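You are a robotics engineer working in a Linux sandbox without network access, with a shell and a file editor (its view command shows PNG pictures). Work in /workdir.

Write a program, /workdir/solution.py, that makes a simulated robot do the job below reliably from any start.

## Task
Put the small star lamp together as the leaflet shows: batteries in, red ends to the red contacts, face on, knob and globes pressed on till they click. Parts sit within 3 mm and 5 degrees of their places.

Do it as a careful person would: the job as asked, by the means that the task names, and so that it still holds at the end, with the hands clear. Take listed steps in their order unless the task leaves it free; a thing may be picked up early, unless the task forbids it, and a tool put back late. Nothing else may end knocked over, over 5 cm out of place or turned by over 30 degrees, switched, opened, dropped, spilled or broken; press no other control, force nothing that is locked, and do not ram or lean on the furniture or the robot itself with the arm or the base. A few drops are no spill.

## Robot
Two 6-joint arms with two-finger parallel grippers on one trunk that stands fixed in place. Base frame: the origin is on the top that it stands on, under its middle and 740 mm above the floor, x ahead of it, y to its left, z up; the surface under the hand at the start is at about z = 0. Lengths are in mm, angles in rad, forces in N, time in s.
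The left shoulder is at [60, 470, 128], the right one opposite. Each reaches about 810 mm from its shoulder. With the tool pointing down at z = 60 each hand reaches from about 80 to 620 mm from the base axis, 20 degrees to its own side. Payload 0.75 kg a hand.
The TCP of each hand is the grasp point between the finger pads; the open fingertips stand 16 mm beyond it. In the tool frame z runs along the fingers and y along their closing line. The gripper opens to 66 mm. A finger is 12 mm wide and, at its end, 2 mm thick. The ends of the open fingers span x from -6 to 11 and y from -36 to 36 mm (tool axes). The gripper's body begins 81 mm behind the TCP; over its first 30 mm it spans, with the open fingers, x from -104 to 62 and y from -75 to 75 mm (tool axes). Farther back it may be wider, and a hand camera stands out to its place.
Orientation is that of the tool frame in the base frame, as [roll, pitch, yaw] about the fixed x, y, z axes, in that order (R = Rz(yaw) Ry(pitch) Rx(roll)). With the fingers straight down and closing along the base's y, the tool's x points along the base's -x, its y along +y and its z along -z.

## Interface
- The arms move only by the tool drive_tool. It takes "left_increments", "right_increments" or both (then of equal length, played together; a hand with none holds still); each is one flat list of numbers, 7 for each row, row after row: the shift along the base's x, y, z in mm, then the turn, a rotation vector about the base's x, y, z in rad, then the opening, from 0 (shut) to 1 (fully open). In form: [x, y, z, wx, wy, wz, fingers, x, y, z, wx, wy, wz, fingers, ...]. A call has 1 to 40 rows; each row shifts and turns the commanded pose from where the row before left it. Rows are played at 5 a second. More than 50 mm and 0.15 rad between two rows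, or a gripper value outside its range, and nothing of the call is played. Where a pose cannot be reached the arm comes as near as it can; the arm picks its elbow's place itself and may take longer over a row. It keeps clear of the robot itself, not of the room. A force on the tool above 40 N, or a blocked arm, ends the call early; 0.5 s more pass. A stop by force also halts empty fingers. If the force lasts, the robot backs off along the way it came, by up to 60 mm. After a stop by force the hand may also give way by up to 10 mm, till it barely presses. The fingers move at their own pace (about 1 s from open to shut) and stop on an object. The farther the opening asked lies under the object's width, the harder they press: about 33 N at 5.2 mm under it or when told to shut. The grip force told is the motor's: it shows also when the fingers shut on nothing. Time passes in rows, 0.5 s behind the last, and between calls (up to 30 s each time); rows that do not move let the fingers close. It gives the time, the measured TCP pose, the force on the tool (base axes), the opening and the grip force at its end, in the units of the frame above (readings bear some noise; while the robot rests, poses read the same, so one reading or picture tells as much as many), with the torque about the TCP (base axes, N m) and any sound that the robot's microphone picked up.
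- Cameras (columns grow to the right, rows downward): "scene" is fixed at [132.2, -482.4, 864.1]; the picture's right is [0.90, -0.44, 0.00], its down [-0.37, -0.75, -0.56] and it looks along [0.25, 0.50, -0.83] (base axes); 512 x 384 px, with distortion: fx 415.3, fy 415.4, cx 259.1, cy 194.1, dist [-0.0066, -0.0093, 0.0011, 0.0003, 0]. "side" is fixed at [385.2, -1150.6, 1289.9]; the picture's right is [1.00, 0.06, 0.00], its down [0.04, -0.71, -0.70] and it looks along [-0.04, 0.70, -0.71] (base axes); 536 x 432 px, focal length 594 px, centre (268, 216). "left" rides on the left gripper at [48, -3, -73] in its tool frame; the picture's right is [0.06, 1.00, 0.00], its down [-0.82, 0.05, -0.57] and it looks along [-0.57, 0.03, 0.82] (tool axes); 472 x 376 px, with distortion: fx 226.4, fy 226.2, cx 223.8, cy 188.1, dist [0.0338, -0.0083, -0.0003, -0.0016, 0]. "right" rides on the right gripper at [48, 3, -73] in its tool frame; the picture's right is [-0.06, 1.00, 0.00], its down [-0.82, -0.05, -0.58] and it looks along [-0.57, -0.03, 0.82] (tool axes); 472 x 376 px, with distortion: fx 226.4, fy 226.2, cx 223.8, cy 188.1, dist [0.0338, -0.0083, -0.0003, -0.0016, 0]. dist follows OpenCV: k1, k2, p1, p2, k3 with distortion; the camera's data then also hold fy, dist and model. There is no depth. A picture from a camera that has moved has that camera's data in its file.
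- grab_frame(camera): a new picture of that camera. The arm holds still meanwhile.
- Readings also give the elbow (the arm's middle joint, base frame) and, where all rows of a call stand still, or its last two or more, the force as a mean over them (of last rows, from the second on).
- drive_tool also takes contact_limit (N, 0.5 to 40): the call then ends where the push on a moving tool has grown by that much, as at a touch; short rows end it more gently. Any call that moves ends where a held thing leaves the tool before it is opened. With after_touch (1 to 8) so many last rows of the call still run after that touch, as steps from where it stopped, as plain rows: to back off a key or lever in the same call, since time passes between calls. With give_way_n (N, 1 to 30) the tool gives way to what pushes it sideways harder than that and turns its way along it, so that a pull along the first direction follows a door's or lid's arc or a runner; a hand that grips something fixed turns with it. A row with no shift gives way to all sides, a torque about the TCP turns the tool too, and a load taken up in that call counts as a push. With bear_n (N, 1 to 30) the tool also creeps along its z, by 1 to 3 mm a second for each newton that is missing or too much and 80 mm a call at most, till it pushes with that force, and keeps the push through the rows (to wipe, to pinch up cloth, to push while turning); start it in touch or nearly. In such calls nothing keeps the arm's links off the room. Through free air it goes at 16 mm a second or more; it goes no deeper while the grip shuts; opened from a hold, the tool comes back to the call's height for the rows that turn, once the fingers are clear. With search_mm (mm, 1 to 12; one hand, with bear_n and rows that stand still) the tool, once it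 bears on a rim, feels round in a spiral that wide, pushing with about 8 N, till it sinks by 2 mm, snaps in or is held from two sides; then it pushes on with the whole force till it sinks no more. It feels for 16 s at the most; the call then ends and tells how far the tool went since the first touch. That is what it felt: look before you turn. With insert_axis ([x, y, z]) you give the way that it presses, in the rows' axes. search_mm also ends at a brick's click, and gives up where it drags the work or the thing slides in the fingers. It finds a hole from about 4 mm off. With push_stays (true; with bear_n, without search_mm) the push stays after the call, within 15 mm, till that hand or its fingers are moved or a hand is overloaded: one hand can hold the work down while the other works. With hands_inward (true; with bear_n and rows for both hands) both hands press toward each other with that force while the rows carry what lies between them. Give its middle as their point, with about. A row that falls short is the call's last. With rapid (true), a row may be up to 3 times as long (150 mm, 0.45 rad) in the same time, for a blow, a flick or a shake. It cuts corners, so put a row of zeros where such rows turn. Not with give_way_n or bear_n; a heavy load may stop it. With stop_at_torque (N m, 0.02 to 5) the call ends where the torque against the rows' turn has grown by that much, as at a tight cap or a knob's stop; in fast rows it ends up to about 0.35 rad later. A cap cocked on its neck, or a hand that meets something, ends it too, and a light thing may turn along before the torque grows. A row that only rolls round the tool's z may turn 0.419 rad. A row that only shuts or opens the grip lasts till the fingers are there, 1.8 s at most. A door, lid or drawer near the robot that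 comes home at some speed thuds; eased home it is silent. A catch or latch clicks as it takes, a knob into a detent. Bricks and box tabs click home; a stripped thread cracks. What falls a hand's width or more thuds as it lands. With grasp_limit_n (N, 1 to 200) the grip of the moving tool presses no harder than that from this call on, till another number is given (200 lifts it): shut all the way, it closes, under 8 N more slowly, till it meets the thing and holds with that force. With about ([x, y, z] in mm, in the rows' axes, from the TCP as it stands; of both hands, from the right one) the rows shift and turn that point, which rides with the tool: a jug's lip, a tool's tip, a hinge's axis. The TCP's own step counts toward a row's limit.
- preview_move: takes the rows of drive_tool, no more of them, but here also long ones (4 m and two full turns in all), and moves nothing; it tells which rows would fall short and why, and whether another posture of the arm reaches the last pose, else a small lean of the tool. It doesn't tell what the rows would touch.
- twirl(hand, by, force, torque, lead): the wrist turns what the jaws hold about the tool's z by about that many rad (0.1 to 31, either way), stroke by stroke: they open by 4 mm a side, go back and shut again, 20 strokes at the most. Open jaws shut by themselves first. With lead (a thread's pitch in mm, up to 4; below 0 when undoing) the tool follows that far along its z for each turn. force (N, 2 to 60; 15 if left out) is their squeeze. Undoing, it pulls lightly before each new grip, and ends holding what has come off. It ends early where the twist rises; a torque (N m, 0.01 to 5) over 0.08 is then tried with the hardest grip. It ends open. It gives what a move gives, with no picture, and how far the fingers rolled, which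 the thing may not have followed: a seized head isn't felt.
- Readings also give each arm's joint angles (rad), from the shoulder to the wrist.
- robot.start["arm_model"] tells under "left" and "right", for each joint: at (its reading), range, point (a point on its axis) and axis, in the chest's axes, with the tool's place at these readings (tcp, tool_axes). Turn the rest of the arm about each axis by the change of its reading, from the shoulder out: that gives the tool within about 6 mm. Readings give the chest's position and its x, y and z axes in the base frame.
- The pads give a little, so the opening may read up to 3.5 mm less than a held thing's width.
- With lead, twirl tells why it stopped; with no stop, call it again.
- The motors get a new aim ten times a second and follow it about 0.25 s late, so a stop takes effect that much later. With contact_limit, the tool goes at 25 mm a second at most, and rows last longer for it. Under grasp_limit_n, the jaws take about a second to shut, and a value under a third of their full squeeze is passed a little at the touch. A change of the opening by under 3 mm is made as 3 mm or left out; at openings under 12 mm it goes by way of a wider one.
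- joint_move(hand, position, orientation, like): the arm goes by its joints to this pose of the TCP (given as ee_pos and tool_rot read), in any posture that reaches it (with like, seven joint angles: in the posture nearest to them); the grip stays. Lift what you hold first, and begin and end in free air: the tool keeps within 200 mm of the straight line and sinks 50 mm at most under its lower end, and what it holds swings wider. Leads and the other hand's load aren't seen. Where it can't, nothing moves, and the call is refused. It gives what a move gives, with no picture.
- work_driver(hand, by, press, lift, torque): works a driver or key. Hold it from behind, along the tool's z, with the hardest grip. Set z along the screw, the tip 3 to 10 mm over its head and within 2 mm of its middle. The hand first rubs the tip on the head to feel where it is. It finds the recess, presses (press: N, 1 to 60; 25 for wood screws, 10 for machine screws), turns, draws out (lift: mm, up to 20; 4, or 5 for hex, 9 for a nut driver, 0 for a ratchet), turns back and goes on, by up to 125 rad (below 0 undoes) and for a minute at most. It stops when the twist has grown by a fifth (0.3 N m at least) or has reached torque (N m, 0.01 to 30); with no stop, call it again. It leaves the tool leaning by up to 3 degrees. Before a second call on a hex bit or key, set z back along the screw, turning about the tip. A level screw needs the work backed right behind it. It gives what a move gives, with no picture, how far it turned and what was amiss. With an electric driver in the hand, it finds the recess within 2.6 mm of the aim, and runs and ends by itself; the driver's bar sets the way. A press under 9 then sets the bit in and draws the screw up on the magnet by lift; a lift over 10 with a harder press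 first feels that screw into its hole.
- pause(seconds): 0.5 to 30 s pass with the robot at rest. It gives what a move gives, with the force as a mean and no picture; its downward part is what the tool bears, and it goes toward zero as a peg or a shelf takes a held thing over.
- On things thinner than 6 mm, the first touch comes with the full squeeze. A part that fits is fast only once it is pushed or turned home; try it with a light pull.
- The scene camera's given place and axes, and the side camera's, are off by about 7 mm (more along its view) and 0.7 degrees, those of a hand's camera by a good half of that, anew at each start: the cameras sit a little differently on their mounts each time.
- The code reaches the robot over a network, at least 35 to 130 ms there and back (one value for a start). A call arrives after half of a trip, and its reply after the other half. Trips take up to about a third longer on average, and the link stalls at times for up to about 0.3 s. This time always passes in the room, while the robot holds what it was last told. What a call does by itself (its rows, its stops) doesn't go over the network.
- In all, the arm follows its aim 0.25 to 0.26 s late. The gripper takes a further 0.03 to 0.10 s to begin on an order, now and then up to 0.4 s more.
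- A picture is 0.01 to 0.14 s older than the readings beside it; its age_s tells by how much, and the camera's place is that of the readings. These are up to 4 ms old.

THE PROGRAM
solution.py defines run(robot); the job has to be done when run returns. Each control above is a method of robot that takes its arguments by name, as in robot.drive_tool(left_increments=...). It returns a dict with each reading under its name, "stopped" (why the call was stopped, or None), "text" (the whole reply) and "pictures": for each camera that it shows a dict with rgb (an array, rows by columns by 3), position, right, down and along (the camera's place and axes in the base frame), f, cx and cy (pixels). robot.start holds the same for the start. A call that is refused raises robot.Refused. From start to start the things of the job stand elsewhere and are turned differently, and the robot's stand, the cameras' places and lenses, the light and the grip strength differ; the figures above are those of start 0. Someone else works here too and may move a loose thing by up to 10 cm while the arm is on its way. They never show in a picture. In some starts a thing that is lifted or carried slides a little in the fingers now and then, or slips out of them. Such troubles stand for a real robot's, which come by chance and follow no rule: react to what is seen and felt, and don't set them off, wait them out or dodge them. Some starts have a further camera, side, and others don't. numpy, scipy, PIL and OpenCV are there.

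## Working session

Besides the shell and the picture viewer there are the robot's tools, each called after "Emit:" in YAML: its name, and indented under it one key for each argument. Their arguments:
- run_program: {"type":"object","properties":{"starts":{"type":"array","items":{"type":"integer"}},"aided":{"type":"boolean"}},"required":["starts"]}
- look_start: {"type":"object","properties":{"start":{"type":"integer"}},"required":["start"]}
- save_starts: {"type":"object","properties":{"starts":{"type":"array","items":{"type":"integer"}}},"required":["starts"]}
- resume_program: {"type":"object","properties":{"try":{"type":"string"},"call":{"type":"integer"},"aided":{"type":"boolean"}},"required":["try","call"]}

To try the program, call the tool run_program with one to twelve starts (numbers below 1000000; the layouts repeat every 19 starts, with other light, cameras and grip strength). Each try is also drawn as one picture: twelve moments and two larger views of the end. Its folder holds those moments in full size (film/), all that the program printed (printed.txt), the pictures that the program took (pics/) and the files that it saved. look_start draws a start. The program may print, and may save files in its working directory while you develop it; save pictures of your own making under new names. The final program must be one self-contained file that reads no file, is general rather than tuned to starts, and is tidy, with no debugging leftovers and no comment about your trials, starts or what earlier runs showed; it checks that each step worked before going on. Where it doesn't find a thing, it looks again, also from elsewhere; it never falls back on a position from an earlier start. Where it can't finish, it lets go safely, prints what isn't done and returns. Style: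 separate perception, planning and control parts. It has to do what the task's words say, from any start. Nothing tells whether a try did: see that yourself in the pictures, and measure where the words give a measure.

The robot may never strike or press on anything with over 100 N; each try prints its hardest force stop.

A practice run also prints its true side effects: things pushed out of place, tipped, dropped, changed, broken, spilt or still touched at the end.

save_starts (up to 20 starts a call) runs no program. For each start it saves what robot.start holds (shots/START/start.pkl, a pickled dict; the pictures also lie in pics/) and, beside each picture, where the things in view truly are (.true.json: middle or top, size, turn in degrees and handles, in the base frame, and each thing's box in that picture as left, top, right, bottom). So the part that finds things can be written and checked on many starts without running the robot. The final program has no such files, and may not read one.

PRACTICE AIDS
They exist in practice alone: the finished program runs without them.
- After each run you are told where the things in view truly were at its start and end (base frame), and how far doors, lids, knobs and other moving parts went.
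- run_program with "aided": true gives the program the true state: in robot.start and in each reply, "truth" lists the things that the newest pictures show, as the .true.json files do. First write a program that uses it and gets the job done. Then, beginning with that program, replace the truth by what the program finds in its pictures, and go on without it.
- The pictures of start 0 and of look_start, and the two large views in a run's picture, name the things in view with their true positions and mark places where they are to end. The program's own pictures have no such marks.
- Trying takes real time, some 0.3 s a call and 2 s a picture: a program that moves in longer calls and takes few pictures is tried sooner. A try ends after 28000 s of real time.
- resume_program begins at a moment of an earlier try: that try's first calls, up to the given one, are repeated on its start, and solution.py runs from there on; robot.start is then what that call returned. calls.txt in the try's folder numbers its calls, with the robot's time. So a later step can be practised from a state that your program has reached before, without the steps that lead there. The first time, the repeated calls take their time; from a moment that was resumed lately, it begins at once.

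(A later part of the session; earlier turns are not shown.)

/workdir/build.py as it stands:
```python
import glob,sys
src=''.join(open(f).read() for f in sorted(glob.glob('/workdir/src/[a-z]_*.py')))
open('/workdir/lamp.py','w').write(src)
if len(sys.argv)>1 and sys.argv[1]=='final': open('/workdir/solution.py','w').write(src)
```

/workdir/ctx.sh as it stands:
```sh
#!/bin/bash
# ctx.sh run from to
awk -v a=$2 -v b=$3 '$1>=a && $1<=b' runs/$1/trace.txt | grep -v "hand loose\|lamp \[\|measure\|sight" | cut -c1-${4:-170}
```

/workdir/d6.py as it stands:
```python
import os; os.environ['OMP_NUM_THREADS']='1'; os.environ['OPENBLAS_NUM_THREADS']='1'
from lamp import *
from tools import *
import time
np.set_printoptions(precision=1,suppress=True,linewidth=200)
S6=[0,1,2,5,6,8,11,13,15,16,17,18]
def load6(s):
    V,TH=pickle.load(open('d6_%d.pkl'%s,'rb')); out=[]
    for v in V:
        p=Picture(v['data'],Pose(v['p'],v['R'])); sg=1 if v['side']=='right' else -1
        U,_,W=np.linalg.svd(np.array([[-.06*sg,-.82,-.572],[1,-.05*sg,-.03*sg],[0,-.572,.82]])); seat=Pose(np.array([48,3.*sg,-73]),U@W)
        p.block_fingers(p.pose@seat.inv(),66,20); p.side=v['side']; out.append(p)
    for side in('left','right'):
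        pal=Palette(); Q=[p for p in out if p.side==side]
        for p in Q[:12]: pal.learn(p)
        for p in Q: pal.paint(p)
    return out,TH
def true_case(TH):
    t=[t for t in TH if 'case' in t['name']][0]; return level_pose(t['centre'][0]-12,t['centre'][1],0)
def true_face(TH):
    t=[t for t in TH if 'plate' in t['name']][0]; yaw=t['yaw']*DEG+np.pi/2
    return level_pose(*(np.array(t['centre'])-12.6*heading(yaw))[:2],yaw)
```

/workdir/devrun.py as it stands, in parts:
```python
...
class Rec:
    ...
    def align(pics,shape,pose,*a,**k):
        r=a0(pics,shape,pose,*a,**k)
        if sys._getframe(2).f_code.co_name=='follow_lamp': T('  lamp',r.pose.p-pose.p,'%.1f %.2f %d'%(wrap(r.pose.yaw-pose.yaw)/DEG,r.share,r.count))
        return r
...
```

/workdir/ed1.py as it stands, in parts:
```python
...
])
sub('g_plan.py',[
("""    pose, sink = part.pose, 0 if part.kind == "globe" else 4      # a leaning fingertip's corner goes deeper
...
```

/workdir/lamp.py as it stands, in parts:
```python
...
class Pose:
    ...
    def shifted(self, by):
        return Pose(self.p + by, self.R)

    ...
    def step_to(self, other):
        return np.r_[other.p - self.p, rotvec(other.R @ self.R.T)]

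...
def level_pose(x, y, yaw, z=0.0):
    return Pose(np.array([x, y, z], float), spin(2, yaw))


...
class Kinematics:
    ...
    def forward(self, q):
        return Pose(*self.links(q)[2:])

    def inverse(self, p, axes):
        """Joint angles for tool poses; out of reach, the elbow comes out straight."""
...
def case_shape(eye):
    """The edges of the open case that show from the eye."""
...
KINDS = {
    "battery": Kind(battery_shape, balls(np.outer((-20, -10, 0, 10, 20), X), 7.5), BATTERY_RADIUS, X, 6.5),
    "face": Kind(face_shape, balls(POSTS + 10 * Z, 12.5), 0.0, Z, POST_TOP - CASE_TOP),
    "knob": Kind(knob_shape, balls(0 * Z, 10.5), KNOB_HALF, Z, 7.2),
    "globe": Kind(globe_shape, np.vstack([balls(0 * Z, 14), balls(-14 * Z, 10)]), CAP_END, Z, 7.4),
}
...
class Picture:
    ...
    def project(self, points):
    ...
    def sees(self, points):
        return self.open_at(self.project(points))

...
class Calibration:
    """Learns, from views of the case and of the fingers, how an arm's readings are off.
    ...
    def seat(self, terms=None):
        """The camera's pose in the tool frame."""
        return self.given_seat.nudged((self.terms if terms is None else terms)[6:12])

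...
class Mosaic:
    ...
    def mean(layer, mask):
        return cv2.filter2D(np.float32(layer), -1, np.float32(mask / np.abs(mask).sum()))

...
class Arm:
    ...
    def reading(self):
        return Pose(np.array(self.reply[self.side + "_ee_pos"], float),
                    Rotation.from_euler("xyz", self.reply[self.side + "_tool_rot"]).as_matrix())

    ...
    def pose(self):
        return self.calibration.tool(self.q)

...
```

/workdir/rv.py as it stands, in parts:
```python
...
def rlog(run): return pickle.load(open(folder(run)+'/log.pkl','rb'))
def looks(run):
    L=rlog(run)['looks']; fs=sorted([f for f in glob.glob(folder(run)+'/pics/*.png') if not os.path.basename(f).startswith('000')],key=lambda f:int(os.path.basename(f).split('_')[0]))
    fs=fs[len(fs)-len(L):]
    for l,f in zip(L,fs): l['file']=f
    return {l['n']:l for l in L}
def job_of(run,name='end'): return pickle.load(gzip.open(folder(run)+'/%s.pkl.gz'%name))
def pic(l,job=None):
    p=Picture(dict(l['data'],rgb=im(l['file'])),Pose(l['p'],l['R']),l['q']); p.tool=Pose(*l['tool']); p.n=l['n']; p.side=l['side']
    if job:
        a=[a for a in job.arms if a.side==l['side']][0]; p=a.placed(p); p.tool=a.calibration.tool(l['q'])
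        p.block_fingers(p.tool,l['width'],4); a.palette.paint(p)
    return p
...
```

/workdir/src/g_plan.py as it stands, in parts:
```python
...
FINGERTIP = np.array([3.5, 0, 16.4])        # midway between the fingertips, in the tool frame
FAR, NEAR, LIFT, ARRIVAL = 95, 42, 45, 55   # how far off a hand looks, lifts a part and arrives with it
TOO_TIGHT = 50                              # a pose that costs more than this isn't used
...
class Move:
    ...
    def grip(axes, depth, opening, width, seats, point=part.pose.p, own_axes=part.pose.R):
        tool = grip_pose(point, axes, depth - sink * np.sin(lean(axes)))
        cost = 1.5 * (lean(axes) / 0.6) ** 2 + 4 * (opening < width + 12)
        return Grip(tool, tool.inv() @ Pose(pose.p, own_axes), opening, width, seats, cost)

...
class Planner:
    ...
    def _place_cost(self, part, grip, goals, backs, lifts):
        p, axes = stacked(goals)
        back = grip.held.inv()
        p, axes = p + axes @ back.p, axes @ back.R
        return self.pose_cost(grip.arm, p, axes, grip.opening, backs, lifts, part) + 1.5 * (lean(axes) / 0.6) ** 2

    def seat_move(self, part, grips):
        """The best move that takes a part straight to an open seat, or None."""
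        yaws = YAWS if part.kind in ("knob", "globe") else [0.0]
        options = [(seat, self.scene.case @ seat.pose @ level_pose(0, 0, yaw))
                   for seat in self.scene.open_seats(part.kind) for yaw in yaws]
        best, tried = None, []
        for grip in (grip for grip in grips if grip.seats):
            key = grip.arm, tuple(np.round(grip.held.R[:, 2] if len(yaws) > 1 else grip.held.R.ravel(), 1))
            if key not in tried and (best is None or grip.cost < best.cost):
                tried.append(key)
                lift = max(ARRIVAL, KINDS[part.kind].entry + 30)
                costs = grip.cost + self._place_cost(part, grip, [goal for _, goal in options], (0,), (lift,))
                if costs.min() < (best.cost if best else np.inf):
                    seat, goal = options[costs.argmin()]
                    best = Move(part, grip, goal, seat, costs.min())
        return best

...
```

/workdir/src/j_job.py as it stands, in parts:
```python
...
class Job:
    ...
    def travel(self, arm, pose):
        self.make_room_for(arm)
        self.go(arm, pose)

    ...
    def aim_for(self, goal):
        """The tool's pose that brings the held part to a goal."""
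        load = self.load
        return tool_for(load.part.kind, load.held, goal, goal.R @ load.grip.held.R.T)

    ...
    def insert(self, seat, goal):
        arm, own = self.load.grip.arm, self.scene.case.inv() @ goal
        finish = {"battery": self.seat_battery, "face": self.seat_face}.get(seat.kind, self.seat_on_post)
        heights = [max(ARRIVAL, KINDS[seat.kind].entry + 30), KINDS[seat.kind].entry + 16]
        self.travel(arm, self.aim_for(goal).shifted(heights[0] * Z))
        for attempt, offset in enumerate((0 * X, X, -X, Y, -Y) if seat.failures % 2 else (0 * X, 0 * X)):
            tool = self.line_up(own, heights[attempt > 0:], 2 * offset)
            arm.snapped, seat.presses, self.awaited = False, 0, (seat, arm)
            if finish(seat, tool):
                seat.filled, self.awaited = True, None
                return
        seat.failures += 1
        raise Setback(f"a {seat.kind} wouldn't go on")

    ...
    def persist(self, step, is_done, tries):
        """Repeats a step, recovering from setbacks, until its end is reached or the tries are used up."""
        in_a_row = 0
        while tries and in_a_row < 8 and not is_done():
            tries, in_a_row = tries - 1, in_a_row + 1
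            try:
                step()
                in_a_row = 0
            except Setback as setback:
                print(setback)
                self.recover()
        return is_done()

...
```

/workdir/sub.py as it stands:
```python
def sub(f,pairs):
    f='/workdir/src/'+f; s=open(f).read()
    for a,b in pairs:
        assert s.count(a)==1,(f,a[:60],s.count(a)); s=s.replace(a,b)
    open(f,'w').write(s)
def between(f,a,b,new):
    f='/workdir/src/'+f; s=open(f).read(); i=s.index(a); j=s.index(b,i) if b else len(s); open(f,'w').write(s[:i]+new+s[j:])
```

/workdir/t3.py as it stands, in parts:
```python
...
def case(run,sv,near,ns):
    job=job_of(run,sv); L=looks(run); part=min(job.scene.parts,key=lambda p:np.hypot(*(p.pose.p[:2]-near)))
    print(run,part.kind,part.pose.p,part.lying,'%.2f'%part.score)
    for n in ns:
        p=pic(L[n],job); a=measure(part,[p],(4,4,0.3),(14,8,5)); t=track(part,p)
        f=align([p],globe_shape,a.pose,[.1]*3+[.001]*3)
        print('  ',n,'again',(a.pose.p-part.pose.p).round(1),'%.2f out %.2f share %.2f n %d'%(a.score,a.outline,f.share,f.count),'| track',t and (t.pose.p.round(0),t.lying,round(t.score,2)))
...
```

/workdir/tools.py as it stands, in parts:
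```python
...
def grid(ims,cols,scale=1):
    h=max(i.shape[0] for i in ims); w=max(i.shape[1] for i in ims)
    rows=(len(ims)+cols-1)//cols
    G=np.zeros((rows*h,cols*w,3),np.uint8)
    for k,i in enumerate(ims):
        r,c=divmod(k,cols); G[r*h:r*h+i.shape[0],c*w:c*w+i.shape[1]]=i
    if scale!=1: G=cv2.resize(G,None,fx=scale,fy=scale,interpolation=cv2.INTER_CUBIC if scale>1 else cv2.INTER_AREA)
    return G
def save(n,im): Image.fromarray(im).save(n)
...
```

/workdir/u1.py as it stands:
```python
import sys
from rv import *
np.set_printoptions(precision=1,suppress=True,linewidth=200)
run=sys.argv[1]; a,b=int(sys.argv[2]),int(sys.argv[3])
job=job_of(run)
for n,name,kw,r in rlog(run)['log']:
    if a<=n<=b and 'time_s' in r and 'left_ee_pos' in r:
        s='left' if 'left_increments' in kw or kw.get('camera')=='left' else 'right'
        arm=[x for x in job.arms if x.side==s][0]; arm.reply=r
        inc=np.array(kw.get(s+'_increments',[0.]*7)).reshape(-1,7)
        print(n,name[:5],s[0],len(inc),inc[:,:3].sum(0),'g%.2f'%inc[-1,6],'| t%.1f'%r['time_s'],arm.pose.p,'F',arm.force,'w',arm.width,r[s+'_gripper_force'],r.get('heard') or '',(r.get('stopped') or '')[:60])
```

```bash
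cd /workdir && grep -h UNPLAY runs/031*/trace.txt | wc -l; grep -A12 "MOVE k" runs/031_start115/trace.txt | grep -v "lamp \[\|measure" | cut -c1-150; grep -A22 "MOVE k" runs/031_start115/trace.txt | grep "snap\|press"; echo; awk '$1>=165 && $1<=260' runs/031_start116/trace.txt | grep -v "measure\|sight" | cut -c1-170
```

```text
0
282 MOVE k(325,-99,7.0 0.28) right 59/7 o36 c0.7 -> SEAT [259.5  66.   45.3] -164/8 c1.1
284   track k(326,-99,7.0 0.32) [0.4 0.3 0. ]
289   settle [ 0.3  0.4 -0. ] [-0.1 -0.  -0.1]
290   fingers 0 16.9
291   hand tight [ 3.7  0.5 13.1] [-0.2  0.5 -0. ] [-0. -0. -0.] 0.53
291   hand loose [ 2.9  0.8 14.2] [-0.8  0.3  1.1] [-0. -0. -0.] 0.53
296   hand loose [ 2.   0.2 14.8] [-0.9 -0.6  0.6] [ 0. -0.  0.] 0.73
298   hand loose [ 3.6  0.5 13. ] [ 0.7 -0.3 -1.2] [-0. -0. -0.] 0.73
305   ! drive_tool None snap 
307   press above -0.3 True

174   settle [-0.1  0.8 -0. ] [-0.1  0.3 -0.2]
177   ! drive_tool None snap 
179   press above -0.1 True
184 MOVE f(333,246,-1.5 0.56) left -38/0 o40 c0.0 -> SEAT [299.  -29.1  30. ] -74/0 c0.2
186   lamp [ 2.3 -3.3  0.4] -0.3 0.79 256
186   lamp [ 2.3 -3.3  0.4] -0.3 0.79 256
188   track f(332,247,0.0 0.58) [-0.1  0.2  1.5]
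193   settle [-0.4 -0.2 -0.4] [0.1 0.2 0.2]
194   fingers 0 22.3
195   hand tight [ 3.   0.  26.5] [-0.2  0.   0.1] [ 0.3  0.  -0.1] 0.64
195   hand loose [ 2.4  0.2 27.4] [-0.6  0.1  0.9] [-0.4 -0.4 -0.1] 0.73
200   hand loose [ 2.8  0.2 27.1] [ 0.3  0.1 -0.3] [-0.  -0.2 -0.1] 0.78
200   lamp [0. 0. 0.] 0.0 0.00 0
200   lamp [0. 0. 0.] 0.0 0.00 0
202   hand loose [ 2.7  0.2 27.1] [ 0.3  0.1 -0.3] [-0.1 -0.3 -0.1] 0.76
202   lamp [0. 0. 0.] 0.0 0.00 0
202   lamp [0. 0. 0.] 0.0 0.00 0
203   settle [-0.5  0.5 -0.9] [0.  0.  0.2]
206   hand loose [ 2.8  0.1 27. ] [ 0.4 -0.  -0.3] [ 0.2  0.2 -0.2] 0.77
206   lamp [0. 0. 0.] 0.0 0.00 0
206   lamp [0. 0. 0.] 0.0 0.00 0
210   settle [-0.3 -0.1 -0.1] [0.2 0.2 0. ]
211 >> a face wouldn't go on
215   hand loose [ 2.9  0.1 27.1] [ 0.4 -0.1 -0.3] [ 0.6  1.  -0.5] 0.84
215   SLID [ 0.4 -0.1 -0.3] [ 0.6  1.  -0.5]
218   settle [-0.8 -0.5  0. ] [-0.  -0.1 -0.4]
227 survey [332.9 247.4   0. ] 60 g(527,-358,13.9 L 0.54) g(141,-225,13.9 L 0.51) g(82,-172,13.9 L 0.51) g(195,-274,13.9 L 0.46) g(266,-309,13.9 L 0.46) g(322,-278,20.2 0
229 MOVE f(332,246,-0.5 0.61) left -9/9 o40 c0.2 -> SEAT [301.3 -32.4  30. ] -45/10 c0.4
231   lamp [-2.2  3.1 -0.1] 0.3 0.86 204
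231   lamp [-2.2  3.1 -0.1] 0.3 0.86 204
233   track f(332,246,0.0 0.62) [0.3 0.4 0.5]
244   settle [-0.9 -0.3 -0.4] [ 0.   0.2 -0.1]
245   fingers 0 22.3
246   hand tight [ 5.8  0.  27.4] [-0.2  0.   0.1] [ 0.4 -0.   0.2] 0.66
246   hand loose [ 5.7 -0.  27.6] [-0.1 -0.   0.2] [-0.1  0.  -0.1] 0.69
251   hand loose [ 5.6  0.1 27.9] [-0.1  0.1  0.4] [-0.1 -0.1 -0.2] 0.76
251   lamp [0. 0. 0.] 0.0 0.00 0
251   lamp [0. 0. 0.] 0.0 0.00 0
253   hand loose [ 5.6 -0.1 27.9] [-0.2 -0.1  0.4] [-0.1 -0.1 -0.2] 0.73
253   lamp [0. 0. 0.] 0.0 0.00 0
253   lamp [0. 0. 0.] 0.0 0.00 0
255   settle [0.1 0.5 1.2] [-0.  -0.1 -0.2]
```

```bash
cd /workdir && awk '$1>=305 && $1<=335' runs/031_start130/trace.txt | grep -v "measure\|sight" | cut -c1-170; echo; ./ctx.sh 031_start123 660 800 | grep -v "settle\|fingers 0\|hand tight"; python3 u1.py 031_start116 186 212
```

```text
306   track g(99,149,20.2 0.50) [ 0.2 -0.3  0. ]
312   settle [-0.3  0.   0.5] [ 0.1 -0.1 -0.2]
313   fingers 0 25.9
314   hand tight [ 3.3 -0.1 11. ] [-0.4 -0.1 -0. ] [0. 0. 0.] 0.71
314   hand loose [ 3.8 -0.1  9.9] [ 0.5 -0.  -1. ] [0. 0. 0.] 0.86
318   hand loose [ 4.2  0.  11.8] [0.4 0.1 1.9] [ 0. -0. -0.] 0.82
318   SLID [0.4 0.1 1.9] [ 0. -0. -0.]
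318   lamp [ 0.5 -0.  -0.1] -0.1 0.77 114
318   lamp [ 0.5 -0.  -0.1] -0.1 0.74 114
320   hand loose [ 4.   0.  12.1] [-0.2 -0.   0.3] [ 0. -0. -0.] 0.86
320   lamp [-0.2  0.1 -0.2] -0.0 0.77 84
320   lamp [-0.2  0.1 -0.2] -0.0 0.79 84
321   settle [-0.1  0.2  0.6] [ 0.  -0.  -0.2]
326   press above 6.7 False
328   hand loose [ 4.1  0.1 12. ] [-0.1  0.   0.2] [-0.  0.  0.] 0.77
328   lamp [ 0.1  0.1 -0.2] 0.1 0.75 76
328   lamp [ 0.1  0.1 -0.2] 0.0 0.76 75
329   settle [-0.4  0.1  0.7] [-0.  -0.1  0.2]
334   press above 6.5 False
334 >> a globe wouldn't go on

663 MOVE g(158,-89,13.9 L 1.00) right 150/42 o42 c2.5 -> put [160.  -90.   20.2] -14/35 c12.4
665   track g(158,-89,13.9 L 0.50) [0.5 0.5 0. ]
685 MOVE g(160,-90,20.2 1.00) left -75/7 o44 c0.1 -> SEAT [379.6  67.2  71.2] -59/7 c0.2
687   track g(161,-91,20.2 0.52) [ 0.8 -0.9  0. ]
714   ! drive_tool None snap 
716   press above -1.1 True
722 MOVE g(71,-100,13.9 L 0.26) right -23/14 o42 c0.4 -> put [130.  -60.   13.9] -119/13 c29.8
724   track g(70,-99,13.9 L 0.28) [-0.8  1.   0. ]
724 >> a globe doesn't lie as it did
731 survey [ 70.4 -99.1  13.9] 60 g(71,-99,13.9 L 0.40)
731   route right 3
733 MOVE g(71,-99,13.9 L 0.40) right 3/17 o35 c5.4 -> put [100.  150.   13.9] 0/15 c30.8
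736   track g(69,-100,20.2 0.28) [-1.5 -1.7  6.3]
736 >> a globe doesn't lie as it did
742 survey [  69.8 -100.8   20.2] 60 g(71,-99,13.9 L 0.31)
744 MOVE g(71,-99,13.9 L 0.31) right 172/27 o42 c2.2 -> put [100.  150.   13.9] 135/28 c28.3
747   track g(71,-99,13.9 L 0.34) [ 0.1 -0.2  0. ]
747 >> a globe doesn't lie as it did
754 survey [ 71.4 -99.9  13.9] 60 g(71,-100,13.9 L 0.25)
756 MOVE g(71,-100,13.9 L 0.25) right -5/27 o42 c1.1 -> put [ 40.  150.   13.9] -29/27 c28.1
758   track g(70,-99,13.9 L 0.21) [-0.2  1.2  0. ]
777 MOVE g(41,149,13.9 L 1.00) left -30/42 o42 c2.5 -> put [100.  180.   20.2] -75/35 c11.3
779   track g(39,147,13.9 L 0.27) [-1.5 -1.5  0. ]
797 MOVE g(99,179,20.2 1.00) left -90/0 o44 c0.0 -> SEAT [326.1 138.9  71.2] -59/0 c0.0
799   track g(100,179,20.2 0.51) [0.8 0.1 0. ]
187 drive l 17 [ 40.5 276.4 -47.8] g0.61 | t403.3 [337.8 243.6 120.7] F [ 4.2 -3.4  0.2] w 40.0 0.0  
189 drive l 5 [ -1.4   1.9 -59.3] g0.61 | t405.1 [335.3 245.3  69.8] F [-0.1 -1.1  1.9] w 40.0 0.1  
191 drive l 4 [  1.2   0.1 -27. ] g0.61 | t407.0 [335.8 245.   42.5] F [ 0.3 -0.4  2.2] w 40.0 0.0  
193 drive l 3 [  0.2   0.6 -15.6] g0.61 | t408.4 [335.4 245.1  26.5] F [ 0.2 -0.9  2.1] w 40.0 0.0  
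194 drive l 3 [0. 0. 0.] g0.00 | t410.1 [335.3 244.9  26.4] F [ 0.4 -1.2  5. ] w 22.3 32.9  
196 drive l 3 [ 3.7 -3.6 56.3] g0.00 | t411.8 [334.5 246.5  68.9] F [-0.1  0.3 -4.9] w 22.3 32.8  
197 drive l 2 [-1.9  0.9 43. ] g0.00 | t412.8 [333.9 247.6 110. ] F [ 0.6 -0.3 -4.5] w 22.3 33.1  
198 drive l 14 [ -39.7 -281.4   -1.1] g0.00 | t416.2 [301.7 -35.3 112. ] F [-5.6 10.8 -4.5] w 22.3 32.9  
199 drive l 3 [-0.8  1.7 15.1] g0.00 | t417.4 [301.8 -35.5 113.3] F [  5.  -10.4  -1.2] w 22.3 33.4  
201 drive l 3 [  0.3  -0.6 -12.4] g0.00 | t419.0 [302.4 -34.9 101.2] F [  6.6 -13.4  -0.9] w 22.3 32.7  
203 drive l 3 [ -1.1  -1.  -28.2] g0.00 | t420.6 [301.5 -34.9  88.5] F [ 1.5 -3.1 -0.1] w 22.3 33.2  
204 drive l 5 [  0.5  -0.9 -11. ] g0.00 | t422.2 [301.4 -35.4  84.8] F [-3.6  7.3  5.4] w 22.3 33.4  
205 drive l 3 [ 2.2 -1.6 36.9] g0.00 | t423.5 [303.4 -37.9 106.3] F [-3.6  7.3 -3.9] w 22.3 33.8  
207 drive l 3 [ -2.    4.  -21.4] g0.00 | t425.0 [302.2 -35.4  84.8] F [ 5.3 -9.7  1.8] w 22.3 32.6  
208 drive l 4 [ 0.8 -1.7  8. ] g0.00 | t426.4 [301.8 -35.6  92.6] F [-3.6  7.2 -3.9] w 22.3 33.0  
209 drive l 4 [ -1.3   2.7 -23.6] g0.00 | t427.8 [301.9 -35.2  84.7] F [ 1.7 -3.1  7. ] w 22.3 33.2  
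210 drive l 4 [ 1.3 -2.7 24.8] g0.00 | t429.2 [301.7 -35.5  89.2] F [-1.8  3.7 -4.1] w 22.3 33.0  
211 drive l 5 [ -0.5   1.7 -16.1] g0.00 | t430.9 [302.  -35.9  84.8] F [ 4.6 -9.   5.9] w 22.3 33.3  
212 drive l 4 [ 0.5 -1.2 17.9] g0.00 | t432.3 [301.8 -34.5 102. ] F [-5.2 10.7 -3.9] w 22.3 32.6  
```

```bash
cd /workdir && cat > w1.py <<'E'
from rv import *
run='031_start116'; job=job_of(run); L=looks(run); ims=[]
for n in (186,202,231):
    p=pic(L[n],job); a=cv2.resize(p.rgb,None,fx=1.3,fy=1.3,interpolation=cv2.INTER_CUBIC)
    if n!=202:
      for c,col in ((level_pose(299,-29.1,job.scene.case.yaw),(0,255,0)),(level_pose(301.3,-32.4,job.scene.case.yaw),(255,0,255))):
        for u in p.project(c(case_shape(c.inv()(p.pose.p))[0])): cv2.circle(a,tuple(np.int32((u+0.5)*1.3)),1,col,-1)
    ims.append(a)
L2=looks('031_start123')
for n in (724,736,747): ims.append(cv2.resize(im(L2[n]['file']),None,fx=1.3,fy=1.3,interpolation=cv2.INTER_CUBIC))
save('v/a.png',grid(ims,3))
E
python3 w1.py; grep "lamp \[\|calibrated" runs/031_start116/trace.txt | head -30; python3 u1.py 031_start116 183 186;python3 u1.py 031_start116 229 231
```

```text
46 calibrated [299.2 -28.4   0. ] [(10, 1.6), (9, 1.8)]
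117   lamp [-0.4 -0.  -0.1] 0.0 0.95 175
117   lamp [-0.4 -0.  -0.1] 0.0 0.95 175
119   lamp [ 0.5 -0.   0.2] 0.0 0.96 125
119   lamp [ 0.5 -0.   0.2] 0.0 0.95 125
158   lamp [-0.2 -0.6 -0. ] -0.2 0.89 118
158   lamp [-0.2 -0.6 -0. ] -0.2 0.90 118
160   lamp [-0.1 -0.  -0.2] 0.1 0.89 90
160   lamp [-0.1 -0.  -0.2] 0.0 0.89 90
186   lamp [ 2.3 -3.3  0.4] -0.3 0.79 256
186   lamp [ 2.3 -3.3  0.4] -0.3 0.79 256
200   lamp [0. 0. 0.] 0.0 0.00 0
200   lamp [0. 0. 0.] 0.0 0.00 0
202   lamp [0. 0. 0.] 0.0 0.00 0
202   lamp [0. 0. 0.] 0.0 0.00 0
206   lamp [0. 0. 0.] 0.0 0.00 0
206   lamp [0. 0. 0.] 0.0 0.00 0
231   lamp [-2.2  3.1 -0.1] 0.3 0.86 204
231   lamp [-2.2  3.1 -0.1] 0.3 0.86 204
251   lamp [0. 0. 0.] 0.0 0.00 0
251   lamp [0. 0. 0.] 0.0 0.00 0
253   lamp [0. 0. 0.] 0.0 0.00 0
253   lamp [0. 0. 0.] 0.0 0.00 0
261   lamp [ 0.3 -0.6 -0.2] 0.5 0.76 181
261   lamp [ 0.3 -0.6 -0.2] 0.5 0.76 181
317   lamp [-0.6  0.5 -0.5] 0.0 0.78 677
317   lamp [-0.6  0.4 -0.5] 0.0 0.77 677
351   lamp [-0.1 -0.2 -0.1] 0.1 0.66 138
351   lamp [-0.1 -0.2 -0.1] 0.1 0.65 138
353   lamp [-0.1 -0.1 -0.1] -0.2 0.59 66
185 drive l 17 [ -39.6 -464.4  -72.7] g1.00 | t398.9 [297.  -33.9 167.4] F [-4.3  7.5 -1.9] w 66.0 0.2  
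230 drive l 28 [  85.8 -196.9  -43.2] g0.61 | t470.8 [302.2 -34.7 167.4] F [-3.2  6.3 -1.4] w 40.3 0.1  
```

View /workdir/v/a.png

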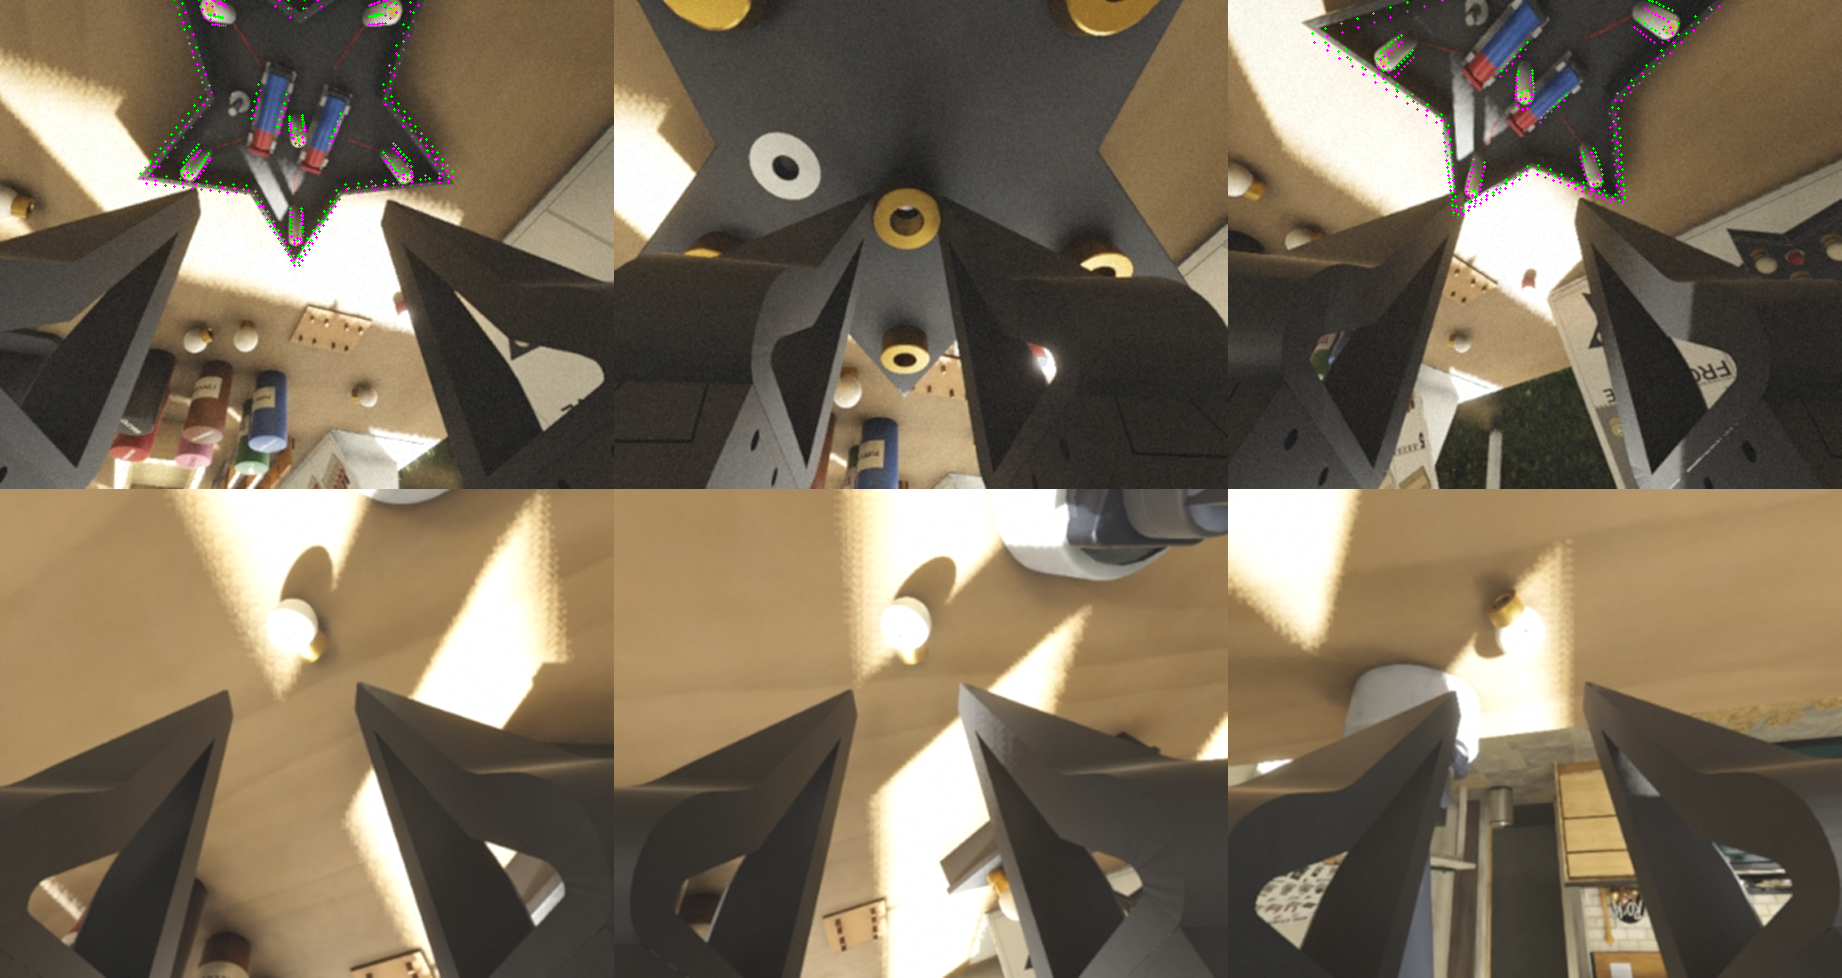

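```bash
cd /workdir && cat > w2.py <<'E'
import sys
from rv import *
np.set_printoptions(precision=2,suppress=True,linewidth=200)
# for each look: camera place by the picture's own data against that by the last drive's readings
rows=[]
for f in sorted(glob.glob('/workdir/runs/0*/trace.txt')):
    run=f.split('/')[-2]
    if not any(run.startswith(a) for a in sys.argv[1:]): continue
    job=job_of(run); R=rlog(run); D={n:(name,kw,r) for n,name,kw,r in R['log']}
    lamp={}
    for l in open(f):
        w=l.split()
        if w[1]=='lamp': lamp[int(w[0])]=(np.array(l.split('[')[1].split(']')[0].split(),float),float(w[-2]))
    for l in R['looks']:
        n=l['n']; arm=[a for a in job.arms if a.side==l['side']][0]
        k=n-1
        while k>0 and not(D[k][0]=='drive_tool' and l['side']+'_increments' in D[k][1]): k-=1
        if k<=0: continue
        arm.reply=D[k][2]; cam=arm.reading@arm.calibration.given_seat; d=l['data']
        rows.append((np.linalg.norm(cam.p-d['position']),np.degrees(np.linalg.norm(np.cross(cam.R[:,2],d['along']))),d.get('age_s',0),run,n,np.array(d['position'])-cam.p,lamp.get(n)))
A=np.array([r[:3] for r in rows]); print(len(A),np.percentile(A[:,0],[50,90,99,99.9,100]),np.percentile(A[:,1],[50,90,99,99.9,100]))
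for r in sorted(rows,key=lambda r:-r[0])[:15]: print('%.2f %.2f %.2f'%r[:3],*r[3:])
print([r for r in rows if r[3]=='031_start116' and r[4] in(186,231)])
E
python3 w2.py 031 027; for f in runs/02[457]_*/trace.txt runs/031*/trace.txt; do grep -A2 "MOVE f" $f | grep "MOVE\|lamp" | awk 'NR%3!=0' | sed 's/.*MOVE f([^)]*) //; s/-> SEAT.*\] //' | tr '\n' ' ' | cut -c1-150; echo $f | cut -c6-17; done
```

```text
2385 [0.73 1.25 1.75 2.01 2.11] [0.08 0.16 0.28 0.35 0.4 ]
2.11 0.04 0.03 031_start117 479 [ 1.51 -1.33 -0.63] None
2.09 0.06 0.03 027_start104 446 [-2.02  0.54 -0.05] None
2.02 0.11 0.04 027_start104 11 [-1.85  0.65 -0.47] None
2.01 0.05 0.03 031_start117 481 [ 1.5  -0.96 -0.92] None
2.00 0.08 0.02 031_start117 623 [ 1.42 -1.02 -0.97] None
2.00 0.03 0.05 031_start117 627 [ 1.23 -1.53 -0.37] None
1.95 0.02 0.04 031_start117 494 [ 1.57 -1.   -0.58] None
1.94 0.08 0.04 027_start104 17 [-1.89 -0.39 -0.2 ] None
1.92 0.06 0.03 027_start107 260 [ 0.16  1.5  -1.18] None
1.92 0.13 0.04 027_start105 390 [-1.54 -0.9  -0.7 ] None
1.90 0.03 0.02 031_start129 23 [-0.83 -1.56 -0.7 ] None
1.90 0.02 0.01 031_start117 483 [ 1.35 -0.95 -0.93] None
1.86 0.19 0.06 027_start101 36 [-0.86  1.55 -0.58] None
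1.85 0.08 0.02 031_start117 619 [ 1.21 -1.34 -0.41] None
1.84 0.03 0.03 031_start117 407 [ 0.63 -1.38 -1.05] None
[(np.float64(0.6584191754759426), np.float64(0.038576036750817756), 0.027, '031_start116', 186, array([ 0.53,  0.3 , -0.25]), (array([ 2.3, -3.3,  0.4]), 0.79)), (np.float64(0.2735817157964365), np.float64(0.06891942627736597), 0.041, '031_start116', 231, array([0.11, 0.25, 0.  ]), (array([-2.2,  3.1, -0.1]), 0.86))]
left 47/0 o40 c0.1 -135/0 c0.3 214   lamp [ 0.3 -0.6 -0. ] -0.0 0.90 231 
024_start41/
left -42/10 o40 c0.1 44/10 c0.4 193   lamp [-0.4 -1.5  0.1] 0.2 0.92 289 
024_start42/
left -48/0 o40 c0.0 -45/0 c0.1 208   lamp [ 0.5 -1.5  0. ] 0.3 0.86 190 
024_start43/
left -87/0 o40 c0.1 -179/0 c0.3 214   lamp [ 0.1 -0.3  0.2] -0.0 0.80 273 
024_start44/
left -45/10 o40 c0.1 -74/10 c0.3 179   lamp [ 0.4 -0.3 -0.1] -0.3 0.85 217 
024_start45/
left -38/10 o40 c0.2 -119/9 c0.4 203   lamp [ 0.   0.2 -0.1] 0.1 0.81 214 
024_start46/
left -29/0 o40 c0.0 -59/0 c0.0 238   lamp [ 0.4 -0.8 -0. ] -0.1 0.84 219 
024_start55/
left -105/0 o40 c0.1 -15/0 c0.2 259   lamp [-0.3  0.2 -0. ] -0.0 0.84 215 left -64/0 o40 c0.1 29/0 c0.2 277   lamp [-0.2  0.1 -0. ] -0.0 0.88 207 
025_start47/
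left -45/9 o40 c0.1 -135/9 c0.4 236   lamp [ 0.  -1.4  0.1] 0.2 0.86 207 
025_start48/
left 8/9 o40 c0.2 -165/9 c0.5 188   lamp [-0.7 -1.9  0.2] 0.3 0.87 273 
025_start49/
left -57/10 o40 c0.1 -75/9 c0.3 188   lamp [ 0.1 -1.9 -0.1] -0.5 0.82 213 
025_start50/
left -48/0 o40 c0.0 45/0 c0.2 207   lamp [-0.6 -1.8  0.3] -0.4 0.89 237 
025_start51/
left -39/10 o40 c0.1 -75/10 c0.3 177   lamp [ 0.1 -1.8 -0.1] 0.1 0.88 211 
025_start52/
left -114/0 o40 c0.1 164/0 c0.4 197   lamp [ 0.1 -0.5  0.1] -0.1 0.94 248 
025_start65/
left -87/0 o40 c0.1 -179/0 c0.3 181   lamp [ 0.1 -0.9  0.2] -0.1 0.81 274 
027_start101
left -45/9 o40 c0.1 -75/10 c0.3 183   lamp [ 0.3 -0.4 -0. ] 0.0 0.88 221 
027_start102
left -113/0 o40 c0.1 165/0 c0.4 183   lamp [ 0.1 -0.6  0.2] -0.2 0.82 236 left 5/10 o40 c0.3 -75/10 c0.5 201   lamp [-0.1 -0.3 -0.2] -0.0 0.81 220 
027_start103
left -105/0 o40 c0.1 -15/0 c0.2 229   lamp [ 0.7 -1.5  0. ] -0.3 0.92 217 
027_start104
left -46/10 o40 c0.1 -135/10 c0.4 239   lamp [-0.1 -0.4  0.1] -0.2 0.86 221 
027_start105
left 8/9 o40 c0.2 -165/9 c0.5 182   lamp [-0.1 -1.9  0.1] 0.4 0.89 298 
027_start106
left -57/10 o40 c0.1 -76/9 c0.3 196   lamp [ 0.2 -2.6 -0.1] 0.2 0.88 208 
027_start107
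left -106/0 o40 c0.1 0/0 c0.2 256   lamp [ 0.2 -0.5  0.1] -0.1 0.86 208 
031_start115
left -38/0 o40 c0.0 -74/0 c0.2 186   lamp [ 2.3 -3.3  0.4] -0.3 0.79 256 left -9/9 o40 c0.2 -45/10 c0.4 231   lamp [-2.2  3.1 -0.1] 0.3 0.86 204 
031_start116
left 47/0 o40 c0.1 -134/0 c0.3 205   lamp [ 0.4 -1.5  0.1] -0.2 0.79 198 
031_start117
left -42/9 o40 c0.1 44/10 c0.4 189   lamp [-0.5 -0.7  0.1] 0.3 0.90 282 
031_start118
left -105/0 o40 c0.1 -15/0 c0.2 334   lamp [ 0.3 -1.1  0.1] 0.3 0.92 191 
031_start123
left 15/0 o40 c0.1 -74/0 c0.1 182   lamp [ 0.9 -0.1 -0. ] -0.2 0.85 236 
031_start129
left -8/0 o40 c0.0 -44/0 c0.0 227   lamp [-0.  -0.8 -0. ] 0.1 0.91 197 
031_start130
```

```bash
cd /workdir && cat > w3.py <<'E'
from rv import *
np.set_printoptions(precision=2,suppress=True,linewidth=200)
run='031_start116'; job=job_of(run,'survey1'); L=looks(run); case=level_pose(299,-29.1,job.scene.case.yaw-0.2*DEG)
arm=job.arms[1]; print(arm.side,arm.calibration.terms/Calibration.SPREAD)
for n,l in L.items():
    if l['side']!='left' or n>240: continue
    p=pic(l,job)
    if p.sees(case(POSTS)).mean()<0.6: continue
    fit=max((align([p],case_shape,case,[5,5,5,.02,.02,.02],(12,6),s) for s in range(2)),key=lambda f:f.share)
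    true=case@fit.pose.inv()@p.pose
    st=p.pose.step_to(true); 
    if fit.share>0.6: print(n,'%.2f'%fit.share,'q',(l['q']/DEG).round(0),'case seen',fit.pose.p-case.p,'cam',st[:3],st[3:]/DEG)
E
python3 w3.py
```

```text
left [-0.59  0.05 -0.01  1.21  0.75 -0.38  1.29 -0.1  -1.09  0.12 -0.7  -0.49 -0.07  1.08 -0.03 -0.51  0.22  0.3   0.25]
28 0.81 q [-49.  -1. 111. -40.  42. -77.] case seen [ 0.11  0.85 -0.18] cam [ 0.07 -0.48  0.03] [-0.02 -0.11 -0.29]
31 0.82 q [ -70.   -5.  117.   13.   26. -164.] case seen [ 0.61  0.49 -0.08] cam [-0.09 -0.8   0.4 ] [ 0.14  0.05 -0.18]
33 0.80 q [ -88.   22.   78.   32.   73. -132.] case seen [ 0.09  0.63 -0.33] cam [-0.15 -0.38  0.29] [ 0.05 -0.01 -0.13]
35 0.76 q [ -45.   26.   63.  -31.   80. -166.] case seen [-0.38  1.13 -0.16] cam [ 0.43 -1.16  0.15] [-0.08 -0.03 -0.22]
37 0.83 q [-63.  37.  51.  -3.  86.  -3.] case seen [ 0.09  0.65 -0.05] cam [ 0.32 -0.36  0.03] [-0.05  0.06 -0.16]
39 0.81 q [-83.   4. 104.  39.  50.  67.] case seen [ 0.18  0.51 -0.04] cam [ 0.96 -0.04  0.23] [-0.02  0.15 -0.26]
41 0.80 q [-64.  -6. 116.   2.  26. 134.] case seen [0.43 0.84 0.17] cam [ 0.82  0.46 -0.75] [-0.26  0.11 -0.31]
44 0.82 q [-40.  17.  85. -38.  66. 126.] case seen [0.12 0.39 0.11] cam [ 0.78 -1.25  0.06] [ 0.12  0.09 -0.19]
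46 0.83 q [-83.  34.  51.  25.  88. 162.] case seen [0.24 0.57 0.41] cam [-1.2  -0.98 -0.84] [ 0.13 -0.17 -0.12]
48 0.73 q [-52.  30.  50.   9.  89. 129.] case seen [ 0.34  1.18 -0.17] cam [ 0.44 -2.07  0.1 ] [ 0.07  0.08 -0.21]
54 0.68 q [-35.  14.  44.  13. 116. 109.] case seen [1.3  2.51 0.13] cam [ 3.04 -1.8  -1.9 ] [-0.18  0.32 -0.31]
58 0.76 q [-40.   2.  91.   8.  95.  50.] case seen [-0.52  1.63 -0.4 ] cam [ 1.1  -1.29 -0.04] [-0.08 -0.06 -0.15]
60 0.78 q [-59. -15. 109.   4.  97.  31.] case seen [-0.48  0.22 -0.49] cam [1.47 0.24 0.31] [-0.01 -0.07 -0.23]
62 0.77 q [-64. -20. 114.  -8.  99. -19.] case seen [-0.23  0.07  0.03] cam [ 1.45  1.83 -1.32] [-0.18 -0.07 -0.28]
64 0.78 q [-83.   2.  92. -13.  96. -38.] case seen [ 0.22 -0.98 -1.28] cam [0.53 1.76 1.44] [ 0.05 -0.   -0.23]
66 0.73 q [-80.   1.  62. -21. 117. -88.] case seen [ 0.13 -1.69 -0.56] cam [-0.06  1.01  0.85] [ 0.27 -0.11 -0.32]
68 0.78 q [ -80.  -20.   83.  -16.  105. -129.] case seen [ 0.24 -1.55 -0.24] cam [-1.37  1.07 -0.17] [ 0.19 -0.25 -0.24]
186 0.83 q [-64.  52.  19.  -3. 108.  11.] case seen [ 2.17 -3.25  1.33] cam [-2.62  2.21 -1.16] [ 0.23 -0.06  0.21]
225 0.87 q [-53.  -9. 104.  11.  77. 113.] case seen [-0.59 -0.41 -1.09] cam [1.12 0.21 1.22] [ 0.03 -0.01 -0.13]
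231 0.86 q [-65.  37.  47.   0.  85. -19.] case seen [ 0.1  -0.2  -0.22] cam [0.13 0.38 0.24] [-0.02  0.03 -0.13]
```

```bash
cd /workdir && cat > w4.py <<'E'
from rv import *
np.set_printoptions(precision=2,suppress=True,linewidth=200)
run='031_start116'; job=job_of(run); D={n:r for n,name,kw,r in rlog(run)['log']}
arm=job.arms[1]; print(arm.kin.crook/DEG,arm.kin.upper,arm.kin.fore,arm.kin.hand)
for n in (185,186,197,198,199,201,203,230):
    arm.reply=D[n]
    if 'left_ee_pos' not in D[n]: continue
    r=arm.reading; print(n,'pose',arm.kin.inverse(r.p,r.R)/DEG,'own',np.delete(D[n]['left_joint angles'],2)/DEG,'q',arm.q/DEG,'fk-read',arm.kin.forward(arm.q).p-r.p)
E
python3 w4.py; sed -n '/def inspect/,/# ---- the whole/p' src/j_job.py
```

```text
11.22139366913147 305.8836543524351 300.0168161953593 199.7445618784151
185 pose [-63.96  51.46  19.1   -3.33 107.63  11.05] own [ 64.    51.62  18.79   3.32 107.77 -11.12] q [-63.97  51.61  18.8   -3.31 107.79  11.1 ] fk-read [ 0.01 -0.07 -0.01]
197 pose [-37.84   3.54 108.59  -3.88  67.18   0.77] own [ 37.82   3.5  108.58   3.9   67.09  -0.8 ] q [-37.83   3.52 108.62  -3.9   67.12   0.8 ] fk-read [ 0.06 -0.02  0.02]
198 pose [-63.62  47.6   37.3   -3.22  93.89  11.55] own [ 63.6   47.78  37.01   3.21  94.19 -11.57] q [-63.62  47.77  36.98  -3.22  94.16  11.57] fk-read [0.   0.05 0.01]
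199 pose [-63.63  47.05  38.08  -3.2   93.2   11.69] own [ 63.6   47.1   38.1    3.21  93.22 -11.8 ] q [-63.62  47.06  38.07  -3.22  93.21  11.79] fk-read [ 0.03  0.04 -0.04]
201 pose [-63.6   46.5   41.42  -3.05  90.25  11.71] own [ 63.6   46.52  41.42   2.98  90.3  -11.69] q [-63.62  46.51  41.4   -2.99  90.28  11.69] fk-read [ 0.    0.04 -0.01]
203 pose [-63.61  46.56  43.75  -3.28  88.06  11.32] own [ 63.6   46.58  43.72   3.21  88.18 -11.4 ] q [-63.62  46.59  43.69  -3.23  88.14  11.39] fk-read [-0.    0.1   0.02]
230 pose [-64.73  36.78  46.95   0.07  85.11 -19.49] own [64.69 36.9  46.81  0.   85.31 19.42] q [-64.7   36.87  46.78   0.    85.28 -19.43] fk-read [ 0.    0.05 -0.02]
    def inspect(self, arm, pose):
        """Looks at the case before the face, once in the hand, hides it."""
        self.follow_lamp(self.look_from(arm, pose.shifted(110 * Z)))

    # ---- the whole
```

```bash
cd /workdir && grep -n "ARRIVAL" src/*.py && python3 - <<'E'
from sub import *
sub('g_plan.py',[('''FAR, NEAR, LIFT, ARRIVAL = 95, 42, 45, 55   # how far off a hand looks, lifts a part and arrives with it''',
'''FAR, NEAR, LIFT, ARRIVAL = 95, 42, 45, 58   # how far off a hand looks, lifts a part and arrives with it'''),
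('''                lift = max(ARRIVAL, KINDS[part.kind].entry + 30)
                costs = grip.cost + self._place_cost(part, grip, [goal for _, goal in options], (0,), (lift,))
''','''                costs = grip.cost + self._place_cost(part, grip, [goal for _, goal in options], (0,), (ARRIVAL,))
''')])
sub('j_job.py',[('''        heights = [max(ARRIVAL, KINDS[seat.kind].entry + 30), KINDS[seat.kind].entry + 16]
        self.travel(arm, self.aim_for(goal).shifted(heights[0] * Z))
''','''        heights = [ARRIVAL, KINDS[seat.kind].entry + 16]
        self.travel(arm, self.aim_for(goal).shifted(ARRIVAL * Z))
'''),('''pose.shifted(110 * Z)''','''pose.shifted(ARRIVAL * Z)'''),('in_a_row < 8','in_a_row < 12')])
E
python3 build.py
```

```text
src/g_plan.py:8:FAR, NEAR, LIFT, ARRIVAL = 95, 42, 45, 55   # how far off a hand looks, lifts a part and arrives with it
src/g_plan.py:178:                lift = max(ARRIVAL, KINDS[part.kind].entry + 30)
src/j_job.py:221:            if kind == "globe" and height >= ARRIVAL and stray_brass(picture, part) > 0.75:
src/j_job.py:301:        heights = [max(ARRIVAL, KINDS[seat.kind].entry + 30), KINDS[seat.kind].entry + 16]
```

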